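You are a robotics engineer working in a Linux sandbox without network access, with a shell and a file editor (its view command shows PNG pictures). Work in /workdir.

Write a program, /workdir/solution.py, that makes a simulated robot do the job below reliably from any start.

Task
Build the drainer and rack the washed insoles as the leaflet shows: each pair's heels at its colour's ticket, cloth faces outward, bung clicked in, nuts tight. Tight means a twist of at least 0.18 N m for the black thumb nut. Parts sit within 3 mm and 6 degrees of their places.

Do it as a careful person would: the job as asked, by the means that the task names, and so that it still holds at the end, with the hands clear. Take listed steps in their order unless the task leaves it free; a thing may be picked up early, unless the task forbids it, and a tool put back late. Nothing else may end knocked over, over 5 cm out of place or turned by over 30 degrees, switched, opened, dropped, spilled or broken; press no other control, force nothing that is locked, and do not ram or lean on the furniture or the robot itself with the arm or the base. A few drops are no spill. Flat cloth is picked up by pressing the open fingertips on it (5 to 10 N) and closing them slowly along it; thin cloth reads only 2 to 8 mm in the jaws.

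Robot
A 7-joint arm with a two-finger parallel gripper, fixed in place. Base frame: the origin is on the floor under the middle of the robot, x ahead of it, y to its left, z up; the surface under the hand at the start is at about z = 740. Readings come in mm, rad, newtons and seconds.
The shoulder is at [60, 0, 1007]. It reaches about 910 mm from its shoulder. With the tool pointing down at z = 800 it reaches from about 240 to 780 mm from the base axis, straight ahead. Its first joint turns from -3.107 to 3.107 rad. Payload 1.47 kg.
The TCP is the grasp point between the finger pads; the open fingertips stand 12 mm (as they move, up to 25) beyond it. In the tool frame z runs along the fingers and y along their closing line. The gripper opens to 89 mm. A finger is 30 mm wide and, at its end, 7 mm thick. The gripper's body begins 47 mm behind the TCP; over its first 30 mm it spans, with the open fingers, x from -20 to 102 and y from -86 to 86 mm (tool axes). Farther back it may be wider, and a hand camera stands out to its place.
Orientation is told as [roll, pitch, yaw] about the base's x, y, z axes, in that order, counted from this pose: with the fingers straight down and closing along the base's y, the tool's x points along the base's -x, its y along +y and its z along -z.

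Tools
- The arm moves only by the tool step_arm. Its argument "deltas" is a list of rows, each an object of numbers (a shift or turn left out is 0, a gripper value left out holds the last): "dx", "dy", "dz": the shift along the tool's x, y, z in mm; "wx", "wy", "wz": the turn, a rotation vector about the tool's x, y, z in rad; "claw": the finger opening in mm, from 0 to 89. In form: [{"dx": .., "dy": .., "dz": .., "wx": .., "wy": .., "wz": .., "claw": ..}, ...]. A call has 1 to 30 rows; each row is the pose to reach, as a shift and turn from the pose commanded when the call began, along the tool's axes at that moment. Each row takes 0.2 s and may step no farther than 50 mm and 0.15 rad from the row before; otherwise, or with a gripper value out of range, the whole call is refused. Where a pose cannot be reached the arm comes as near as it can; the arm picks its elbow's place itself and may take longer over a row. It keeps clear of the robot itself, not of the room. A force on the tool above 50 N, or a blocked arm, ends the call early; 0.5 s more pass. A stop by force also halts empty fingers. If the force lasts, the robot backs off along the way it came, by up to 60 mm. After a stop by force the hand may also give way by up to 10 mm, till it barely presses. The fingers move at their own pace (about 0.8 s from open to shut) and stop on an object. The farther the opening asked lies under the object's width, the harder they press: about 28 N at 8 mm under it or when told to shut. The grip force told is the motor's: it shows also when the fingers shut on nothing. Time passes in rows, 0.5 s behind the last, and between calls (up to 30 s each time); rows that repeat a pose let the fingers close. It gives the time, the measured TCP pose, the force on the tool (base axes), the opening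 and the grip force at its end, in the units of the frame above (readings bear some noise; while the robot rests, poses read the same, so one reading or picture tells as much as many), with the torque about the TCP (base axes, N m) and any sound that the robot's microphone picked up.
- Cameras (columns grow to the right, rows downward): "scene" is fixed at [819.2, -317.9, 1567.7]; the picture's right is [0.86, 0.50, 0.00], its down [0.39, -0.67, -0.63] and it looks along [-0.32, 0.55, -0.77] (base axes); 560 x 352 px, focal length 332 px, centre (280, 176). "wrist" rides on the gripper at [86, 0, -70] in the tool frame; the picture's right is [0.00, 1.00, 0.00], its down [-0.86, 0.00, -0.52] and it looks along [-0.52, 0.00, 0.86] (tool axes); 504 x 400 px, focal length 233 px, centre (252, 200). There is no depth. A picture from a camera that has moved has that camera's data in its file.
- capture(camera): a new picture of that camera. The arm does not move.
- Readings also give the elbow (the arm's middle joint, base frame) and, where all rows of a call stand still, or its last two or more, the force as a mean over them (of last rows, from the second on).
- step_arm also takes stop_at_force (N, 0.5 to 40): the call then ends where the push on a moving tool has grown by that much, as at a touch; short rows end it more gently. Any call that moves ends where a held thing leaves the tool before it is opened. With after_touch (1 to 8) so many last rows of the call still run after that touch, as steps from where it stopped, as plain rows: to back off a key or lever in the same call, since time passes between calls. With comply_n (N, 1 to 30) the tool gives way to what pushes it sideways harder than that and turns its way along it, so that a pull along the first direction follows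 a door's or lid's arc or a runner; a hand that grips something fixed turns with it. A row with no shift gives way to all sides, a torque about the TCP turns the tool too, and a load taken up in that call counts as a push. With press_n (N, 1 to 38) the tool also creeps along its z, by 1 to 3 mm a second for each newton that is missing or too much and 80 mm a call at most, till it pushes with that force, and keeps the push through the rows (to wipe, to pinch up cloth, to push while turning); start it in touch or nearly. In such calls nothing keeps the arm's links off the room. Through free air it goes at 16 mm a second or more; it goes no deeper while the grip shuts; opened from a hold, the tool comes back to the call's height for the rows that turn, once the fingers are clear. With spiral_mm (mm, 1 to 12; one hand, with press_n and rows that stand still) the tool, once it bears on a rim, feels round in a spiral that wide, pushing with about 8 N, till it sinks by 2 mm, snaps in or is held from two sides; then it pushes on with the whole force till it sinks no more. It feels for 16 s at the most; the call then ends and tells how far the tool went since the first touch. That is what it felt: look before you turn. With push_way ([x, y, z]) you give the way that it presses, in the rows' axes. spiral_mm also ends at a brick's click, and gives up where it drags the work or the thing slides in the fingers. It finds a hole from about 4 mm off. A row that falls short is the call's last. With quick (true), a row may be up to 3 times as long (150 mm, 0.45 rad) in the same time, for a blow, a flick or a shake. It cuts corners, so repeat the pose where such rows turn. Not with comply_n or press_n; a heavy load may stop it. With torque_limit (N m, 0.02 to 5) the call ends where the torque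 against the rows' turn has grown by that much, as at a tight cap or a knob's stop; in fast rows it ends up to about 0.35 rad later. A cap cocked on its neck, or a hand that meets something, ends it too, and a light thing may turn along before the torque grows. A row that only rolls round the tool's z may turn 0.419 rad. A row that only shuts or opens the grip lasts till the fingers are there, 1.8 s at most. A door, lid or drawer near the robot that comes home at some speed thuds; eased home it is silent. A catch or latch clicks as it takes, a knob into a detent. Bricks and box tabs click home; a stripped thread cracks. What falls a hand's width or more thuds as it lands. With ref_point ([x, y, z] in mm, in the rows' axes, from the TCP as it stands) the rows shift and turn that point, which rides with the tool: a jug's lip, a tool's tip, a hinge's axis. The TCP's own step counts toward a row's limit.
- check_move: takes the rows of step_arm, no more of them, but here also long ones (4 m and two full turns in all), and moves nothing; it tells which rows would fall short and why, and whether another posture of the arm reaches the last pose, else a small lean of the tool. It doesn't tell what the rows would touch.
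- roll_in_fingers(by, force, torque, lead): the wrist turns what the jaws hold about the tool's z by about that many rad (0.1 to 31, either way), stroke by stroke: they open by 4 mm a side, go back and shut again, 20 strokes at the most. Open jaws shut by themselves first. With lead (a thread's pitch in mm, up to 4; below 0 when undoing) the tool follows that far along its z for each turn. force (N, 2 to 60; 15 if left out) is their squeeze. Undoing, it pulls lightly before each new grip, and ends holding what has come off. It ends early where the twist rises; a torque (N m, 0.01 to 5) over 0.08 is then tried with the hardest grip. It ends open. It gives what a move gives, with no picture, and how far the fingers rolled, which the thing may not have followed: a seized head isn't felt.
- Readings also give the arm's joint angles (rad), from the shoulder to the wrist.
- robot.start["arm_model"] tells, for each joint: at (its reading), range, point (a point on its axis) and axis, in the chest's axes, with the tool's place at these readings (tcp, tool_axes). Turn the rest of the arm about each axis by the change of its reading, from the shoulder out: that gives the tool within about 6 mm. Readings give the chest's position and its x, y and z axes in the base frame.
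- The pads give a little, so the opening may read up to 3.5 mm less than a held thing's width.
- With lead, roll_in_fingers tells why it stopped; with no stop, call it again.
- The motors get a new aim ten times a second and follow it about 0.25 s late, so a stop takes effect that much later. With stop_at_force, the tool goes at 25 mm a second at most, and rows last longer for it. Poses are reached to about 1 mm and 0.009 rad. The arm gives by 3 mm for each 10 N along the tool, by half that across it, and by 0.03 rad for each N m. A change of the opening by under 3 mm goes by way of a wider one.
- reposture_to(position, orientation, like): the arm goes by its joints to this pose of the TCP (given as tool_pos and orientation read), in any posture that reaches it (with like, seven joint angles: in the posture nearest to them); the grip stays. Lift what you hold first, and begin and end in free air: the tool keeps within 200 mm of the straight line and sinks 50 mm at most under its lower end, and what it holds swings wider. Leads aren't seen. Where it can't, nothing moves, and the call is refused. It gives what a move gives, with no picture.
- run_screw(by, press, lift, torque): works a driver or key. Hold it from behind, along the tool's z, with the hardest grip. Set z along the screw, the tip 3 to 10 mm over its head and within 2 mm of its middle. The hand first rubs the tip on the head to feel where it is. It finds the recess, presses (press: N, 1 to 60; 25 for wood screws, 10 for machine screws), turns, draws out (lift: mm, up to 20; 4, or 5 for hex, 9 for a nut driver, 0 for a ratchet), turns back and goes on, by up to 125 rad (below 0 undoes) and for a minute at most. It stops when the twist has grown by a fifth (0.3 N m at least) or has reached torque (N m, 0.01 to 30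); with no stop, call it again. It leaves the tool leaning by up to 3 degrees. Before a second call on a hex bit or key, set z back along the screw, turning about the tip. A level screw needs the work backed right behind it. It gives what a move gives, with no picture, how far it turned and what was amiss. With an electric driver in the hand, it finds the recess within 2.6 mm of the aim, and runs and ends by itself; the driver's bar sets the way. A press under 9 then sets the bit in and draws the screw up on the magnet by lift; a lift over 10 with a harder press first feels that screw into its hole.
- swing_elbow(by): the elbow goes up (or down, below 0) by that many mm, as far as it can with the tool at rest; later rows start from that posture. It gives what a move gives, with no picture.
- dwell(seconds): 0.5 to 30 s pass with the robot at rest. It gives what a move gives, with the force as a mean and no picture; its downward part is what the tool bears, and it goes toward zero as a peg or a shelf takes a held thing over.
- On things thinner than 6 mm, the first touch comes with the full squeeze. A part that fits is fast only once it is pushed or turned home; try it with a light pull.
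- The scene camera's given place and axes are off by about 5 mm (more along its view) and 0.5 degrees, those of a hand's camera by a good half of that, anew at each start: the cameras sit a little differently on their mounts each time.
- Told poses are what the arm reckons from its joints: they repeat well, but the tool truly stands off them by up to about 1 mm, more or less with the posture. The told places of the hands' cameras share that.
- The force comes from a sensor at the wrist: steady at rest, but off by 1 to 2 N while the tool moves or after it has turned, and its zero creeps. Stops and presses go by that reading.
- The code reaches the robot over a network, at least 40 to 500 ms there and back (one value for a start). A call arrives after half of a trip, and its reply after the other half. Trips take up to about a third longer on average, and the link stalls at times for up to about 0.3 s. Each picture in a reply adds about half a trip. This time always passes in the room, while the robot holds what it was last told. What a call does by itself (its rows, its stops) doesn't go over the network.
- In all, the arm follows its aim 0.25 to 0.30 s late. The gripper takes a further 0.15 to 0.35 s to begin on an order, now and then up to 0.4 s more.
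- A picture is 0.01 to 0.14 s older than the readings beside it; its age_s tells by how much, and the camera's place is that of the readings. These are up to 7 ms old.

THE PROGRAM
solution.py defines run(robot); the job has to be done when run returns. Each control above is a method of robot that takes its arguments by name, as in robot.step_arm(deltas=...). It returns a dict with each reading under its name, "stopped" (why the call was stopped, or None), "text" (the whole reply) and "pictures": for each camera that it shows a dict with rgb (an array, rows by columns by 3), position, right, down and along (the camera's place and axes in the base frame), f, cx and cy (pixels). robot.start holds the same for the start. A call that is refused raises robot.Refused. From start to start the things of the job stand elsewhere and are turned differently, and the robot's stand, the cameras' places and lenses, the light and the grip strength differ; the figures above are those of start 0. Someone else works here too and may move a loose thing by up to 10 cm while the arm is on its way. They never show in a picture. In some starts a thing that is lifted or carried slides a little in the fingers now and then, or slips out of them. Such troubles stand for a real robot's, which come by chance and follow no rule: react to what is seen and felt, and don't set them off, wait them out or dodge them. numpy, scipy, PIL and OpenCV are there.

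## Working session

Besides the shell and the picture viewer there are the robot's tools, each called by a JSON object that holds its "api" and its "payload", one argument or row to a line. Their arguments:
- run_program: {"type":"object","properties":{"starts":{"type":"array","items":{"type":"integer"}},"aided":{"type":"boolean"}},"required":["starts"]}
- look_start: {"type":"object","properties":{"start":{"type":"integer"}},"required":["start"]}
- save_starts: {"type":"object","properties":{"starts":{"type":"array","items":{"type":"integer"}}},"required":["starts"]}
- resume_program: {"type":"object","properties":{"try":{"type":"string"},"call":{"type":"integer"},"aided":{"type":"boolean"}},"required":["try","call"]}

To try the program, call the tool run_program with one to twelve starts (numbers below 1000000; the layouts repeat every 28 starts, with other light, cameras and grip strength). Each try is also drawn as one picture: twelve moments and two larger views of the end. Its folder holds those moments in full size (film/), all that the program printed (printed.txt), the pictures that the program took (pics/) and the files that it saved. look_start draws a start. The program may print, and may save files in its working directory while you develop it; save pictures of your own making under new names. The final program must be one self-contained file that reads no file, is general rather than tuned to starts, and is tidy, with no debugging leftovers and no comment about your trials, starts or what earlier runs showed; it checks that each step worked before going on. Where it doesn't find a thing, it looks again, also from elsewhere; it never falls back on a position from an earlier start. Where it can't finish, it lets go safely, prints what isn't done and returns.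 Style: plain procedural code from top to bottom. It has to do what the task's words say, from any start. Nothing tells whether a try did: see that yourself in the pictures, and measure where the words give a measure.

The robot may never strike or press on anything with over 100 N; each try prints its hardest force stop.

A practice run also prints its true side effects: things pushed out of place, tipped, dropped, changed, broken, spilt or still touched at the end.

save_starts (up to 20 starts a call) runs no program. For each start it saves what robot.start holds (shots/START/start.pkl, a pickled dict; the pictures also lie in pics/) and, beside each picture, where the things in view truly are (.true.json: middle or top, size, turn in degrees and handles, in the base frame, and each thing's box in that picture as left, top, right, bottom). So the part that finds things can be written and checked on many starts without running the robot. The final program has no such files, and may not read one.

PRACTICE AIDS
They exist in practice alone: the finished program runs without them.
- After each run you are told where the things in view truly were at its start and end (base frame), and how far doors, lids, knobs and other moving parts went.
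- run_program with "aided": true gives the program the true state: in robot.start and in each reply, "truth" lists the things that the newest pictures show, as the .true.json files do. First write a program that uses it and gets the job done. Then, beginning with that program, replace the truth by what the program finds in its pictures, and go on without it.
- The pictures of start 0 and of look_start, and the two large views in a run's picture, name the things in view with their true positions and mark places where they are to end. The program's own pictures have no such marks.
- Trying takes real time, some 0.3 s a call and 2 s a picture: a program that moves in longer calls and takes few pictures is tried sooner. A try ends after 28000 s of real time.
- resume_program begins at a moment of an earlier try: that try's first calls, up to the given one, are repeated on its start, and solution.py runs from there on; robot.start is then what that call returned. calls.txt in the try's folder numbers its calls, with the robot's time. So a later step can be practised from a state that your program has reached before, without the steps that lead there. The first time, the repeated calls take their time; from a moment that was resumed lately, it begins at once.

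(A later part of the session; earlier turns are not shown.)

```bash
cd /workdir && cat src/d_find.py
```

```text
# ---------------------------------------------------------------- finding things

def balance_colours(views):
    """Scale the camera's colours so that the table shows in its known colour."""
    pixels = []
    for view in views:
        below = camera_of(view)[:3, 3] * (1, 1, 0) + lattice(range(-90, 91, 6), range(-90, 91, 6), [STATE['table']])
        outward = 140 * unit((below.mean(0) - SHOULDER) * (1, 1, 0))
        pixels.append(sample(view['soft'], project(view, below + outward)[None])[0])
    pixels = np.log(np.vstack(pixels) + 1.0)
    pixels = pixels[pixels.mean(1) > np.percentile(pixels.mean(1), 80) - 0.3]
    tints = pixels - pixels.mean(1, keepdims=True)
    alike = norm(tints[::10, None] - tints, axis=2) < 0.012
    common = alike.sum(1) > 0.4 * alike.sum(1).max()
    warmest = np.argmax(np.where(common, tints[::10, 0] - tints[::10, 2] + 0.04 * alike.mean(1) / alike.mean(1).max(), -9))
    STATE['gain'] = np.float32(COLOURS['table'] / np.exp(np.median(pixels[alike[warmest]], 0)))
    for view in views:
        view['soft'] = balanced(view['soft'])


def likeness(pixels, colour):
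    """How much pixels look like a colour in any light, from 0 to 1; 'bright' runs from -1 to 1."""
    seen = np.log(pixels + np.float32(12))
    if colour == 'bright':
        return np.clip(2.5 * (seen[..., 2] - np.float32(np.log(COLOURS['table'][2] + 12))), -1, 0.6)
    if colour == 'speck':
        return np.clip(cv2.morphologyEx(seen[..., 1], cv2.MORPH_BLACKHAT, None, iterations=9) / 0.7 - 0.15, 0, 1)
    if colour == 'edge':
        return np.max([likeness(pixels, pair) for pair in PAIRS], 0)
    known = np.log(np.float32(COLOURS['steel' if colour == 'pale' else colour]) + 12)
    light = (seen - known).mean(-1)
    tint = norm(seen - known - light[..., None], axis=-1)
    spread = dict(steel=0.06, pale=0.2, black=0.2).get(colour, 0.07 + 0.3 * float(norm(known - known.mean())))
    shade = light - np.clip(light, -9 if colour == 'black' else -0.5, 9 if colour == 'steel' else 0.25)
    return np.exp(-(tint / spread) ** 2 - (shade / 0.3) ** 2)


def open_pixels(view, item):
    """1 where a view shows neither the hand nor another known thing, the pan aside."""
    mask = np.ones(view['soft'].shape[:2], np.float32)
    known = [other for other in others_than(item) if other['kind'] not in ('pan', 'block') and other['base'] is not item]
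    for other in [view['hand']] + known:
        for solid in other['solids']:
            points = apply(other['pose'], solid['edges'][:, 0])
            points = points[apply(inv(camera_of(view)), points)[:, 2] > 15]
            if len(points):
                cv2.fillConvexPoly(mask, cv2.convexHull(np.int32(np.round(project(view, points)))), 0)
    return mask


def propose(item, views, centre, span):
    """The poses within a square round the centre where the views show a standing thing's colours best."""
    marks = marks_of(item)
    radius = max(norm(points[:, :2], axis=1).max() for _, _, points in marks)
    cell = 6.0 if item['kind'] == 'leaflet' else 3.0
    inner, pad = int(span / cell), int(radius / cell) + 2
    steps = np.arange(-inner - pad, inner + pad + 1) * cell
    ground = np.stack(np.broadcast_arrays(centre[0] + steps[:, None], centre[1] + steps, STATE['table']), -1)
    masks, layers = [open_pixels(view, item) for view in views], {}
    for colour, height in {(colour, round(z)) for colour, _, points in marks for z in points[:, 2]}:
        total, seen = 0, 0.3
        for view, mask in zip(views, masks):
            pixels = project(view, ground + (0, 0, height))
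            valid = sample(mask, pixels) * inside(view, pixels)
            total, seen = total + valid * sample(likeness(view['soft'], colour), pixels), seen + valid
        layers[colour, height] = cv2.GaussianBlur(total / seen, (0, 0), 0.6)
    size = 2 * inner + 1
    best, best_yaw = np.full((size, size), -9, np.float32), np.zeros((size, size))
    full = 2 * np.pi if item['kind'] in ('leaflet', 'tub') else np.pi
    for yaw in np.arange(0, full, 1.5 * cell / radius):
        score = np.zeros_like(best)
        for colour, weight, points in marks:
            for x, y, z in apply(pose(yaw=yaw), points):
                i, j = pad + round(x / cell), pad + round(y / cell)
                score += weight / len(points) * layers[colour, round(z)][i:i + size, j:j + size]
        best_yaw[score > best] = yaw
        best = np.maximum(best, score)
    found = []
    for _ in range(4 if span < 300 else 8):
        i, j = np.unravel_index(best.argmax(), best.shape)
        found.append((best[i, j], pose(*ground[pad + i, pad + j], best_yaw[i, j])))
        cv2.circle(best, (int(j), int(i)), 6, -9, -1)
    return found


def best_views(item, views, count=4):
    shown = [len(seen_edges(view, item)[0]) / norm(camera_of(view)[:3, 3] - middle_of(item)) for view in views]
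    return [views[i] for i in np.argsort(shown)[::-1][:count] if shown[i] > 0]


def rests_of(item):
    """The ways in which a thing may stand or lie, with its middle over the origin."""
    rests = [np.eye(4)]
    for angle in TIPS.get(item['kind'], ()):
        points = apply(twist(turn=(angle, 0, 0)), item['points'])
        rests.append(twist((0, np.sin(angle) * size_of(item)[2] / 2, -points[:, 2].min()), (angle, 0, 0)))
    return rests


def ground_at(points):
    """How high the floor of the pan or the tub lies over the table, if any of the points is over one."""
    return FLOOR * any((abs(apply(inv(item['pose']), points)[..., :2]) < HOLLOW[item['kind']]).all(-1).any()
                       for item in THINGS if item['kind'] in HOLLOW)


def count_teeth(comb, views):
    """Shift a comb by whole teeth to where the views show its ends."""
    frame, scores = comb['pose'], {}
    for teeth in range(-3, 4):
        comb['pose'] = frame @ pose(28 * teeth)
        scores[teeth] = agreement(comb, views) - 0.015 * abs(teeth)
    comb['pose'] = frame @ pose(28 * max(scores, key=scores.get))


def search(item, views, centre, span):
    """Set a standing thing to the pose at which the views show it best, and tell how well they do."""
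    tried, kind, proposals = [], item['kind'], propose(item, views, centre, span)
    for (score, frame), yaw in itertools.product(proposals, (0, np.pi) if kind == 'pan' else [0]):
        if score >= proposals[0][0] - 0.3:
            set_pose(item, raised(frame, ground_at(frame[:3, 3]) * (kind in ENTRY)) @ pose(yaw=yaw))
            edges = fit(item, best_views(item, views), (3, 2))
            tried.append((score * edges, item['pose'], score, edges))
    tried.sort(key=lambda entry: -entry[0])
    STATE['tried'] = tried #DEV
    there = [entry for entry in tried if norm(entry[1][:2, 3] - tried[0][1][:2, 3]) < 35 and entry[0] >= tried[0][0] - 0.2]
    set_pose(item, max(there, key=lambda entry: entry[3] + 0.2 * entry[2])[1])
    if kind == 'comb':
        count_teeth(item, best_views(item, views))
    return tried[0][0]


def colours_at(item, views, points):
    """The colours that the views show at those of a thing's points that nothing hides."""
    colours = [np.zeros((0, 3), np.float32)]
    for view in views:
        eye, places = camera_of(view)[:3, 3], apply(item['pose'], points)
        depth = cast([item, view['hand']] + others_than(item), eye, unit(places - eye))[0]
        shown = inside(view, project(view, places)) & (depth > norm(places - eye, axis=1) - 1)
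        colours.append(sample(view['soft'], project(view, places)[None])[0][shown])
    return np.vstack(colours)


def sort_by_colour(kind, holder, places, colours, views):
    """Add the things that stand at the holder's places, each with the colour that shows there."""
    spots = lattice((-7, 0, 7), [0], [40])
    costs = np.zeros((len(places), len(colours), 2))
    for j, colour in enumerate(colours):
        item = model(kind, colour)
        if kind == 'insole':
            spots = item['points'][(item['points'][:, 2] > 50) & (item['points'][:, 1] > 2.9)] * (1, 0, 1)
        for i, turn in itertools.product(range(len(places)), (0, 1)):
            item['pose'] = holder['pose'] @ places[i] @ pose(yaw=turn * np.pi)
            alike = likeness(colours_at(item, views, spots), colour)
            costs[i, j, turn] = -np.log(alike.sum() / (len(alike) + 1) + 1e-6)
    items = []
    for i, j in zip(*linear_sum_assignment(costs.min(2))):
        frame = holder['pose'] @ places[i] @ pose(yaw=costs[i, j].argmin() * np.pi)
        items.append(dict(model(kind, colours[j]), pose=frame, base=holder))
    THINGS.extend(items)
    STATE['costs'] = costs #DEV
    return items


def cloth_side(insole, views):
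    """Above 0 where the cloth, which is darker and more coloured than the foam, faces along the insole's y."""
    faces = [colours_at(insole, views, lattice(range(45, 91, 9), [y], (54, 59, 64))) for y in (-3, 3)]
    if min(map(len, faces)) < 5:
        return 0.0
    darkest = [np.log(np.median(face, 0).min() + 12) for face in faces]
    return darkest[0] - darkest[1]
```

```bash
cd /workdir && cat src/0_head.py src/g_job.py src/h_track.py
```

```text
"""Build the insole drainer and rack the insoles as the leaflet shows.

Every thing is a set of prisms with a pose (a 4 x 4 frame, in mm). Things are found by their colours in
the wrist camera's pictures and placed exactly by their edges. Each part is looked at again before it is
gripped and before it is set in, is felt home, and is looked at once more afterwards.
"""
import functools
import itertools

import cv2
import numpy as np
from numpy.linalg import inv, norm
from scipy.ndimage import maximum_filter1d
from scipy.optimize import linear_sum_assignment
from scipy.spatial.transform import Rotation

SHOULDER = np.array([60.0, 0.0, 1007.0])
MAST = 1.75  # the bearing beyond which the folded arm would meet the robot's own mast
DOWN = np.diag([1.0, -1.0, -1.0, 1.0])
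COLOURS = dict(table=(195, 190, 165), steel=(196, 199, 194), black=(56, 56, 53), hole=(20, 20, 18),
               slot=(85, 85, 82), white=(232, 237, 227), red=(169, 57, 48), teal=(59, 131, 121),
               wood=(183, 150, 103), green=(22, 84, 55), foam=(105, 102, 88), grey=(120, 117, 108),
               blue=(75, 110, 162), orange=(197, 117, 63), purple=(113, 87, 140),
               sole=(151, 147, 127), lit_foam=(235, 238, 215), dim_white=(205, 212, 205), dim_teal=(58, 84, 72))
PAIRS = dict(grey=268, blue=258, orange=250, purple=240)  # lengths, in the leaflet's order from the left
SOLE = [(-100, 0), (-111, 2.2), (-120.5, 8.5), (-126.8, 18), (-129, 29), (-126.8, 40), (-120.5, 49.5), (-111, 55.8),
        (-100, 58), (-55, 58), (-15, 58), (10, 68), (38, 81), (62, 85), (85, 83), (105, 77), (120, 68),
        (127, 59), (129, 50), (126, 39), (117, 26), (103, 13.5), (85, 4), (65, 0)]  # outline at length 258
SLOTS = (-84, -28, 28, 84)  # the tickets' places along the pan's rail
FLOOR, RAIL, SLOT_Y, ROD_TOP, ROD_X = 8.0, 21.2, -131.1, 169.0, 138.0  # from the middle of the pan's underside

# How far a fit may move a thing: shifts (mm) and turns (rad) along and about x, y and z.
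ON_TABLE = (30, 30, 0.01, 1e-5, 1e-5, 0.3)
IN_SLOT = (5, 2, 0.01, 0.03, 1e-5, 0.03)
ACROSS_SLOT = (0.01, 2, 0.01, 0.03, 1e-5, 0.03)
UNROLLED = (10, 10, 10, 1e-5, 0.3, 0.3)
FREELY = (10, 10, 10, 0.3, 0.3, 0.3)

HOLLOW = dict(pan=(152, 144), tub=(143, 124))  # half lengths and widths
ROUND = ('bung', 'nut', 'post')
FREEING = dict(insole=90, post=80)  # how far a part goes straight up to come free
ENTRY = dict(bung=6, comb=21, ticket=11, insole=34, post=161, handle=26, nut=7)  # how far it goes into its seat
# How much too high the hand may stop when a part that slid in the fingers is home.
PLAY = dict(bung=13, comb=4, ticket=8, insole=31, post=12, handle=6, nut=4.5)
# The tilts about its x at which a fallen part comes to rest.
TIPS = dict(bung=(0.876, 1.879, np.pi), **dict.fromkeys(('comb', 'ticket', 'post', 'handle', 'nut'), (np.pi / 2,)))
HALF_SPAN = dict(comb=115, handle=ROD_X, insole=60)  # from the middle of a long part to where it is seated
# Shifts at which to feel for a seat: mostly along the pads, since a part can slide only that way.
SHIFTS = sorted(itertools.product(np.arange(-5.6, 6), (0, 0.9, -0.9)), key=lambda xy: np.hypot(xy[0] - 0.5, 3 * xy[1]))
THREAD = 6.8  # mm of thread that a nut runs down, at 1 mm a turn
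TIGHT = 0.22  # N m felt at the wrist: the 0.18 asked for and a margin
ATTEMPTS = 20  # at each part
SEEN = 0.3  # the share of its edges that must show for a thing to count as seen

STATE = {}
THINGS = []


# ---------------------------------------------------------------- the first look round

def first_of(kind):
    return next(item for item in THINGS if item['kind'] == kind)


def sweep(bearings, radius, height, pitch):
    bearings = bearings - max(bearings.max() - MAST, 0)
    return [look_from(tool_at((*(SHOULDER[:2] + radius * np.array([np.cos(bearing), np.sin(bearing)])),
                               STATE['table'] + height), bearing, pitch)) for bearing in bearings]


def seek(item, views):
    """Search the whole table for a thing, looking again from elsewhere where the views don't show it."""
    ahead = STATE['ahead']
    centre = SHOULDER + 400 * np.array([np.cos(ahead), np.sin(ahead), 0])
    for radius in (430, 580, None):
        score = search(item, views, centre, 760)
        dev('found', item['kind'], score, show(item['pose']), item['pose'][2, 2]) #DEV
        if score > 0.13:
            return
        if radius:
            views += sweep(ahead + np.linspace(-1.3, 1.1, 7), radius, 290, 0.5)
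    raise LookupError(f"no {item['kind']} was found")


def find(kind, views):
    item = model(kind)
    seek(item, views)
    THINGS.append(item)
    return item


def calibrate(pan, views):
    """Find how the camera sits on the hand, and which way the pan faces, from views with the hand turned all round."""
    bearing, close, mount, tried = bearing_of(pan['pose'][:3, 3]), [], STATE['mount'], []
    for headings, out, height in (((2.2, 0.75, -0.75, -2.2), 70, 240), ((-2.36, -0.79, 0.79, 2.36), 0, 145)):
        for heading in np.add(bearing, headings):
            close.append(look_from(pose(*pan['pose'][:3, 3], heading) @ tool_at((out, 0, height), 0)))
        fit(pan, close, (6, 4))
    for frame in (pan['pose'], pan['pose'] @ pose(yaw=np.pi)):
        pan['pose'], STATE['mount'] = frame, mount
        score = fit(pan, close + best_views(pan, views), (6, 6, 4, 2, 1.5), (30, 30, 0.1, 1e-4, 1e-4, 0.3),
                    mount_slack=(3, 3, 3, 0.006, 0.006, 0.006))
        slots, bars = (colours_at(pan, close, lattice(np.add(SLOTS, x), [SLOT_Y], [RAIL + 0.1])) for x in (0, 28))
        tried.append((score + np.log(bars.mean() / slots.mean()), pan['pose'], STATE['mount']))
    _, frame, STATE['mount'] = max(tried, key=lambda entry: entry[0])
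    pan['pose'], STATE['table'] = pose(*frame[:3, 3], yaw_of(frame)), frame[2, 3]
    dev('calibrated', [t[0] for t in tried], show(pan['pose']), STATE['mount'][:3, 3]) #DEV


def look_into(tub):
    views = [look_from(tub['pose'] @ tool_at((-60, y, 240), 0, 0.35)) for y in (150, 0, -150)]
    fit(tub, views, (3, 2))
    return views


def survey():
    """Find every thing of the job."""
    STATE['ahead'] = ahead = bearing_of(STATE['tool'][:3, 3])
    views = sweep(ahead + np.linspace(-0.9, 0.7, 5), 470, 390, 0.45)
    balance_colours(views)
    pan = find('pan', views)
    STATE['ahead'] = ahead = bearing_of(pan['pose'][:3, 3])
    views += sweep(ahead + np.array([-0.65, -0.2, 0.25]), 520, 340, 0.8)
    calibrate(pan, views)
    for kind in ('leaflet', 'tub', 'stand'):
        holder = find(kind, views)
    THINGS.extend(dict(model('post'), pose=holder['pose'] @ pose(x, 0, 10), base=holder) for x in (-30, 30))
    for kind in ('strip', 'handle', 'bung', 'block', 'comb', 'comb', 'nut', 'nut'):
        find(kind, views)
    bung, block, tub, strip = map(first_of, ('bung', 'block', 'tub', 'strip'))
    if norm(bung['pose'][:2, 3] - block['pose'][:2, 3]) < 15:
        bung.update(pose=raised(block['pose'], 7), base=block)
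    close = look_into(tub)
    for insole in sort_by_colour('insole', tub, [pose(0, y, 8) for y in range(-98, 99, 28)], list(PAIRS) * 2, close):
        score = fit(insole, close, (4, 2), IN_SLOT, insole['pose'])
        insole['cloth'] = cloth_side(insole, close)
        dev('insole', insole['colour'], score, insole['cloth'], show(insole['pose'])) #DEV
    points = np.vstack([apply(item['pose'], item['points']) for item in THINGS])
    STATE['spread'] = cv2.convexHull(np.float32(points[points[:, 2] < STATE['table'] + 5, :2]))
    centre = strip['pose'][:3, 3]
    close = [look_from(tool_at(centre + (0, 0, 240), bearing_of(centre)))]
    fit(strip, close, (3, 2))
    tickets = sort_by_colour('ticket', strip, [pose(x, 0, 4) for x in (-66, -22, 22, 66)], list(PAIRS), close)
    dev('tickets', [(t['colour'], show(t['pose'])) for t in tickets], np.sort(STATE['costs'][:, :, 0])[:, :2].ravel()) #DEV


# ---------------------------------------------------------------- keeping track of things

def overview(point, heights=(245, 330)):
    """A view from above of what lies round a point, from the first of the heights at which the hand has room."""
    outward, obstacles = (point - SHOULDER) * (1, 1, 0), obstacles_for(STATE['held'])
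    pitch = np.clip((norm(outward) - 310) / 300, 0, 0.55)
    if STATE['held'] is None and STATE['opening'] < 80:
        climb()
        set_claw(89)
    for height in heights:
        place = SHOULDER[:2] + max(norm(outward) - 70 * pitch, 240) * unit(outward[:2])
        tool = within_reach(tool_at((*place, STATE['table'] + height), bearing_of(point), pitch))
        if visit_cost(tool, 89, obstacles, 0) < strain(tool) * 2 + 0.1:
            break
    return look_from(tool if STATE['held'] is None else way_up(tool, hang_of(tool))[-1])


def confirm(item, views, slack=None):
    """Refine the pose of a thing if the views show it there, and tell how well they do."""
    before = item['pose']
    score = fit(item, views, (6, 3, 2), *((slack, before) if slack else ()))
    if score < SEEN:
        set_pose(item, before)
    return score


def shift_since(item, before):
    return norm(apply(item['pose'], item['points']) - apply(before, item['points']), axis=1).max()


def recheck(item, views):
    """Tell whether the views show a free-standing thing, and follow it if it has been moved."""
    before, unmoved = item['pose'], agreement(item, views)
    score, near = confirm(item, views), item['pose']
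    if score < 0.45 or item['kind'] in ('comb', 'handle', 'strip'):
        if search(item, views, middle_of(item), 130) > 0.15 and agreement(item, views) > max(score + 0.02, SEEN):
            dev(' MOVED', item['kind'], score, STATE['tried'][0][2:], show(before), show(item['pose'])) #DEV
            score, near = agreement(item, views), item['pose']
    if item['kind'] != 'leaflet' and before[:3, 0] @ near[:3, 0] < 0:
        near = near @ pose(yaw=np.pi)
    set_pose(item, near)
    # A corner of the pan or the tub may fit a little better elsewhere by chance.
    if shift_since(item, before) < 4 or item['kind'] in HOLLOW and score < unmoved + 0.15:
        set_pose(item, before)
    if score < 0.45: dev(' weak', item['kind'], score) #DEV
    return score > SEEN


def views_round(point, offsets, heights=(245, 330)):
    """Views of a point from places that lie outward and leftward of it by the offsets."""
    return [overview(apply(pose(*point, bearing_of(point)), (*offset, 0)), heights) for offset in offsets]


def places_to_search(centre):
    """The centre, then places all over the table, the nearest first."""
    places = [apply(pose(*SHOULDER[:2], centre[2], bearing), (radius, 0, 0))
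              for radius in (380, 600) for bearing in STATE['ahead'] + np.arange(-1.2, 1.2, 200 / radius)]
    places = [place for place in places if inland(place) > -40 and bearing_of(place) < MAST - 0.25]
    return [centre] + sorted(places, key=lambda place: norm(place - centre))


def trace(part):
    """Find a loose part wherever and however it has come to lie; return the views of its surroundings."""
    before, centre, length, count = part['pose'], middle_of(part), size_of(part).max(), len(THINGS)
    heights, best = (100, 150, 245, 330) if length < 50 else (200, 245, 330), (0, before, [], [])
    try:
        for number, place in enumerate(places_to_search(centre)):
            wide = views_round(place, [(0, 0), (0, -130), (0, 130)])
            part['pose'] = pose(*place - centre) @ before
            if search_freely(part, wide, 140 + length / 3) > 0.4 and inland(middle_of(part)) > -150:
                dev(' trace', place[:2], STATE['tried'][0][3:], middle_of(part)) #DEV
                close = views_round(middle_of(part), [(0, -90), (0, 90), (-70, 0)], heights)
                score = search_freely(part, close + wide[:1], 20 + length / 2)
                dev(' close', STATE['tried'][0][3:], middle_of(part), part['pose'][2, :3]); dev_draw(close[-1], [part]) #DEV
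                best = max(best, (score, part['pose'], close, wide), key=lambda entry: entry[0])
                # What looked like the part stands in the list for now, so that it is not found twice.
                THINGS.append(dict(model(part['kind'], part['colour']), pose=part['pose']))
            if best[0] > max(0.8 - 0.07 * number, 0.55):
                _, part['pose'], close, wide = best
                break
        else:
            raise LookupError(f"the {part['colour']} {part['kind']} was not found again")
    finally:
        del THINGS[count:]
    set_top_end(part, close, before)
    return wide


def find_again(item):
    """Look for a standing thing from both sides of its place, then all over the table."""
    views = views_round(middle_of(item), [(0, -130), (0, 130)])
    if not recheck(item, views):
        seek(item, sweep(STATE['ahead'] + np.linspace(-1.1, 0.9, 6), 500, 290, 0.5))
        views = [overview(middle_of(item))]
        if not recheck(item, views):
            raise RuntimeError(f"the {item['kind']} was not found again")
    return views


def locate(part, disturbed=False):
    """Look whether a part, and what stands near it, is still in its place; find it again if not."""
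    holder = part['base'] or part
    before, loose = holder['pose'], holder['kind'] in ENTRY
    if on_end(part) and not disturbed:
        return
    views = [] if loose and (disturbed or part['kind'] == 'bung') else [overview(middle_of(part))]
    if not (views and recheck(holder, views)):
        views = trace(part) if loose else find_again(holder)
    for item in others_than(holder):
        near = norm((apply(item['pose'], item['points']) - middle_of(part))[:, :2], axis=1).min()
        if item['base'] is None and item is not STATE['held'] and near < 200:
            recheck(item, views)
    if holder['kind'] == 'tub' and shift_since(holder, before) > 1:
        views = look_into(holder)
        for insole in [item for item in THINGS if item['base'] is holder]:
            confirm(insole, views, IN_SLOT)
```

```bash
cd /workdir && cat src/f_plan.py
```

```text
# ---------------------------------------------------------------- choosing grips

@functools.lru_cache
def hand_boxes(opening):
    """The hand as boxes in the tool frame (least and greatest corner): four for the fingers, two for their links."""
    half, tip = opening / 2, fingertip(opening)
    boxes = [[(-wide, side * half, low), (wide, side * (half + thick), high)] for wide, thick, low, high in
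             ((15, 9, tip - 24, tip), (15, 14, tip - 45, tip - 24), (20, 42, -100, tip - 45)) for side in (-1, 1)]
    boxes += [[(-38, -52, -150), (38, 52, -47)], [(-58, -52, -125), (-35, 52, -72)],
              [(35, -24, -150), (99, 24, -58)], [(35, -24, -150), (114, 24, -76)]]
    return np.sort(np.array(boxes, float), 1)


def gaps(boxes, points):
    """For each box how near the points come to it; below 0 where one is inside."""
    outside = np.maximum(boxes[:, None, 0] - points, points - boxes[:, None, 1])
    return (norm(np.maximum(outside, 0), axis=2) + np.minimum(outside.max(2), 0)).min(1, initial=99)


def obstacles_for(part):
    """Points on all the other things, on the pegs of the posts' stand and on the robot's own foot."""
    foot = [np.c_[circle(75, *SHOULDER[:2]), np.full(20, z)] for z in np.arange(STATE['table'], SHOULDER[2] + 60, 20)]
    pegs = [apply(item['pose'], lattice((-33, -27, 27, 33), (-3, 3), range(10, 56, 9)))
            for item in THINGS if item['kind'] == 'stand']
    return np.vstack(foot + pegs + [apply(item['pose'], item['points']) for item in others_than(part)])


def lowest_of(tool, opening):
    """The height of the lowest corner of each of the hand's boxes."""
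    return tool[2, 3] + (hand_boxes(opening) * tool[2, :3]).min(1).sum(1)


def crowding(tool, opening, obstacles):
    """A cost for how near the hand and arm come to the obstacles and the table; infinite where they would touch."""
    boxes, local = hand_boxes(opening), apply(inv(tool), obstacles)
    near = gaps(boxes, local[np.all((local > (-80, -110, -170)) & (local < (140, 110, 45)), 1)])
    lowest = lowest_of(tool, opening) - STATE['table']
    lowest[:4] -= ground_at(apply(tool, lattice((-15, 15), (-opening / 2 - 8, opening / 2 + 8), [fingertip(opening)])))
    links = posture(tool)[2]
    high = obstacles[obstacles[:, 2] > links[:, 2].min() - 80]
    body = min(near[4:].min(), lowest[4:].min() - FLOOR, links[:, 2].min() - STATE['table'] - 58,
               norm(links[:, None] - high, axis=2).min(initial=999) - 58)
    if near[:4].min() < 0.5 or lowest[:4].min() < 0.5 or body < 4:
        return np.inf
    lacking = np.subtract((4, 4, 2, 16), (near[:2].min(), near[:4].min(), lowest[:4].min(), body))
    return np.maximum(lacking, 0) @ (0.4, 0.1, 0.3, 0.06)


def backed(tool, distance):
    """The tool drawn back along its pads, as nearly upward as they allow."""
    slope = tool[2, 1]
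    return pose(*distance * unit((0, 0, 1) - slope * tool[:3, 1] - slope ** 2 * tool[:3, 2])) @ tool


def visit_cost(tool, opening, obstacles, height):
    """The cost of a tool pose and of the way to it from above, which is straight up to the given height."""
    if lowest_of(tool, opening).min() < STATE['table']:
        return np.inf
    cost, worst = strain(tool) + strain(raised(tool, height)), 0
    for frame in [tool, backed(tool, 16)] + way_up(backed(tool, 32), 100) if cost < np.inf else []:
        worst = max(worst, crowding(frame, opening, obstacles) if strain(frame) < np.inf else np.inf)
        if worst == np.inf:
            break
    return cost + worst


def grip_at(x, low, heading, pitch, corner, width):
    """The tool with its fingertips down to the given height; pitched, they meet the part toward their lower corner."""
    corner *= np.clip(pitch / 0.4, -1, 1)
    place = (x, 0, low + (15 - abs(corner)) * abs(np.sin(pitch)))
    return tool_at(place, heading, pitch) @ pose(corner, 0, -fingertip(width))


def grips_of(part):
    """Ways to hold a part, cheapest first: cost, the tool's pose in the part's frame, and the width gripped."""
    kind = part['kind']
    if kind == 'insole':
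        top = np.array(SOLE[4:19]) * PAIRS[part['colour']] / 258
        spots = [(abs(x - 30) / 150, x, np.interp(x, *top.T) - 24, 0, 6) for x in (-75, -45, -15, 30, 45, 60, 75)]
    elif kind in ROUND:
        low, width = dict(bung=(10.5, 15), nut=(2.5, 27), post=(104, 18))[kind]
        spots = [(0, 0, low, yaw, width) for yaw in np.arange(12) * np.pi / 12]
    else:
        spots = dict(comb=[(abs(x) / 60, x, 22, 0, 14) for x in range(-112, 113, 28)],
                     handle=[(abs(x) / 60, x, 2, 0, 26) for x in range(-60, 61, 30)],
                     ticket=[(0, 0, 19, 0, 6), (1, 0, 19, np.pi / 2, 24)])[kind]
    pitches = 0.14 * (np.arange(-2, 6) if kind in HALF_SPAN else np.arange(-6, 8))
    grips = [(cost + 1.5 * abs(pitch), grip_at(x, low, yaw + flip, pitch, 0 if kind == 'insole' else 7, width), width)
             for cost, x, low, yaw, width in spots for flip in (0, np.pi) for pitch in pitches]
    return sorted(grips, key=lambda grip: grip[0])


def fallen_grips(part):
    """More ways to hold a fallen part, from all round; a corner of the pads leaves room to turn it up."""
    # Each spot: cost, the point gripped, the axis of closing, the width, and how far it is from the pads' middle and tip.
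    size = PAIRS.get(part['colour'], 0) / 258
    spots = dict(bung=[(0, (0, 0, 7.5), 0, 22, 7, 3)],
                 insole=[(1, (x * size, 0, z * size), 1, 6, 0, -depth) for depth in (4, 18)
                         for x, z in ((-100, 29), (62, 56), (100, 48))] + [(2, (110 * size, 0, 46 * size), 2, 74 * size, 0, 2)]
                 + [(-x / 100, (x, 0, 29 * size), 2, 58 * size, corner, 1.2) for x in (-25, -55, -85) for corner in (0, 13)],
                 nut=[(1.5, (0, 0, z), 0, 27, 4.5, 1) for z in (2.7, 10)]
                 + [(0, (0, 0, 6.3), 0, 27, corner, 3.5) for corner in (0, 7)],
                 post=[(abs(z - 115) / 100, (0, 0, z), 0, 18, 10, 4.5) for z in (115, 90, 65, 40, 15)],
                 ticket=[(0, (0, 0, 30), 0, 24, 13.5, 1.2), (1, (0, 0, 10), 0, 24, 10, 1.2),
                         (1, (0, 0, 20), 2, 40, 6, 1.2), (0, (0, 0, 30), 1, 6, 8, 4), (1, (0, 0, 10), 1, 6, 8, 4)],
                 comb=[(abs(x) / 40, (x, 0, 24), axis, width, corner, 5) for x in range(-112, 113, 28)
                       for axis, width, corner in ((2, 48, 0), (2, 48, 10), (1, 14, 0))],
                 handle=[(abs(x) / 60, (x, 0, 6), axis, width, 0, 4) for x in range(-120, 121, 30)
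                         for axis, width in ((1, 26), (2, 12))]).get(part['kind'], [])
    across = pose(yaw=np.pi / 2), np.eye(4), twist(turn=(np.pi / 2, 0, 0))
    return [(1 + cost, pose(*point) @ across[axis] @ tool_at((0, 0, 0), flip, pitch)
             @ pose(side, 0, depth - fingertip(width)), width) for cost, point, axis, width, corner, depth in spots
            for flip in (0, np.pi) for side in {-corner, corner} for pitch in np.arange(-44, 44) * np.pi / 44]


def rough_grips(part):
    """Grips from above across a small part in any direction, to get it out of a tight place; it may turn in the jaws."""
    points, grips = apply(part['pose'], part['points']), []
    low = max(points[:, 2].min() + 1.8, points[:, 2].max() - 15)
    for heading, pitch, side in lattice(np.arange(24) * np.pi / 12, np.arange(-3, 4) * 0.14, (-12, -6, 0, 6, 12)):
        frame = pose(*middle_of(part)[:2], 0, yaw_of(first_of('pan')['pose']) + heading)
        width = 2 * round(abs(apply(inv(frame), points)[:, 1]).max())
        tool = frame @ grip_at(side, low, 0, pitch, 13, width)
        grips.append((2 + 3 * abs(pitch) + abs(side) / 10, inv(part['pose']) @ tool, width))
    return grips


def turns_of(part):
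    """The ways in which a part may be turned as it goes into its seat; an insole may only lean a little."""
    if part['kind'] == 'insole':
        return [twist((0, 14 * lean, 0), (lean, 0, 0)) for lean in (0, -0.035, 0.035)]
    count = 24 if part['kind'] in ROUND else 2
    return [pose(yaw=2 * np.pi * i / count) for i in range(count)]


def leaned(grip, lean, width):
    """The grip leaned sideways about its fingertips, which reaches farther."""
    tips = pose(z=fingertip(width))
    return grip @ tips @ twist((0, 0, -min(width / 2 + 6, 16) * abs(lean)), (lean, 0, 0)) @ inv(tips)


def may_end(part, tool, width):
    """Whether a part might be set down with the tool so: not leaning too far, and above the table."""
    return (abs(tool[2, 1]) < (0.9 if part['kind'] == 'insole' else 0.6) and tool[2, 2] < 0.3
            and lowest_of(tool, width).min() > STATE['table'] + 0.5)


def choose_grip(part, grips, targets, height, leans=(0,), least=np.inf):
    """The cheapest way to hold a part that serves both where it is and at one of the targets, or None."""
    obstacles, plan, lift, arrivals = obstacles_for(part), None, FREEING.get(part['kind'], 20), {}
    tools = [(cost + 10 * abs(lean) + 3 * abs((part['pose'] @ grip)[2, 1]), grip, width, lean)
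             for cost, grip, width in grips if (part['pose'] @ grip)[2, 2] < 0.3
             and any(may_end(part, target @ grip, width) for target in targets)
             and gaps(hand_boxes(width)[6:], apply(inv(grip), part['points'])).min() > 3
             for lean in leans if abs(lean) * width < 1.5 or part['colour'] not in PAIRS]
    for cost, grip, width, lean in sorted(tools, key=lambda tool: tool[0]):
        tool = part['pose'] @ leaned(grip, lean, width)
        if cost > 0.75 * least:
            break
        if lowest_of(tool, width).min() < STATE['table'] or crowding(tool, width, obstacles) == np.inf:
            continue
        taking, opening = min((visit_cost(tool, width + play, obstacles, lift) + tightness, min(width + play, 89))
                              for play, tightness in ((5, 1), (10, 0.05), (20, 0)))
        cost += taking + sum(2 for miss in part['misses']
                             if norm((tool - miss)[:3, 3]) < 12 and abs(tool[:3, 1] @ miss[:3, 1]) > 0.9)
        for target in targets if cost < least else ():
            end = target @ grip
            key = tuple(np.round(end, 2).ravel())
            if key not in arrivals:
                arrivals[key] = visit_cost(end, width + 10, obstacles, height) if may_end(part, end, width) else np.inf
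                arrivals[key] += 40 * abs(end[2, 1]) * (part['kind'] != 'insole' or target[2, 2] > 0.9)
            if cost + arrivals[key] < least:
                least, plan = cost + arrivals[key], dict(grip=grip, lean=lean, width=width, opening=opening, target=target)
    dev(' plan', least, plan and (plan['grip'][:3, 3], np.arcsin(plan['grip'][2, 0]), plan['lean'])) #DEV
    return plan


def present_rest(part):
    """The part tilted as it is now, resting with its middle over the origin."""
    lowest = apply(part['pose'], part['points'])[:, 2].min()
    return pose(yaw=-yaw_of(part['pose'])) @ pose(*-middle_of(part)[:2], -lowest) @ part['pose']


def spins_for(part, rest):
    """The turns about the upright with which a part at rest takes up about the same room."""
    count = 2 if np.ptp(apply(rest, part['points'])[:, :2], axis=0).max() > 60 else 8
    return [pose(yaw=2 * np.pi * i / count) for i in range(count)]


def free_spots(part, rest):
    """Poses for a part at rest on the bare table, spread out between the other things, the roomiest first."""
    obstacles, points, spots, spread = obstacles_for(part), apply(rest, part['points']), [], []
    bounds = np.array([[(*points.min(0)[:2], -9), (*points.max(0)[:2], 999)]])
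    corners = lattice(*bounds[0].T[:2], [0])
    for radius, bearing, yaw in lattice(range(360, 641, 40), STATE['ahead'] + np.arange(-1.2, 1.2, 0.05), np.arange(6)):
        frame = pose(*SHOULDER[:2], STATE['table'], bearing) @ pose(radius, yaw=yaw * np.pi / 6)
        if inland(apply(frame, corners)).min() > 5 and not ground_at(frame[:3, 3]):
            room = gaps(bounds, apply(inv(frame), obstacles))[0]
            if room > 14:
                spots.append((min(room, 60) - norm(frame[:2, 3] - part['pose'][:2, 3]) / 30, frame))
    for _, frame in sorted(spots, key=lambda spot: -spot[0]):
        if len(spread) < 8 and all(norm(frame[:3, 3] - other[:3, 3]) > 50 for other in spread):
            spread.append(frame)
    spots = [frame @ turn @ rest for frame in spread for turn in spins_for(part, rest)]
    if part['kind'] in HALF_SPAN or abs(rest[2, 2]) > 0.9:
        return spots
    # To be turned up later, a small part must lie so that the hand can come at its top aslant.
    tools = [tool_at(apply(spot, (0, 0, size_of(part)[2])) + (0, 0, 31), np.arctan2(-spot[1, 2], -spot[0, 2]), 0.7)
             for spot in spots]
    return [spot for spot, tool in zip(spots, tools) if visit_cost(tool, 34, obstacles, 20) < 0.6]
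```

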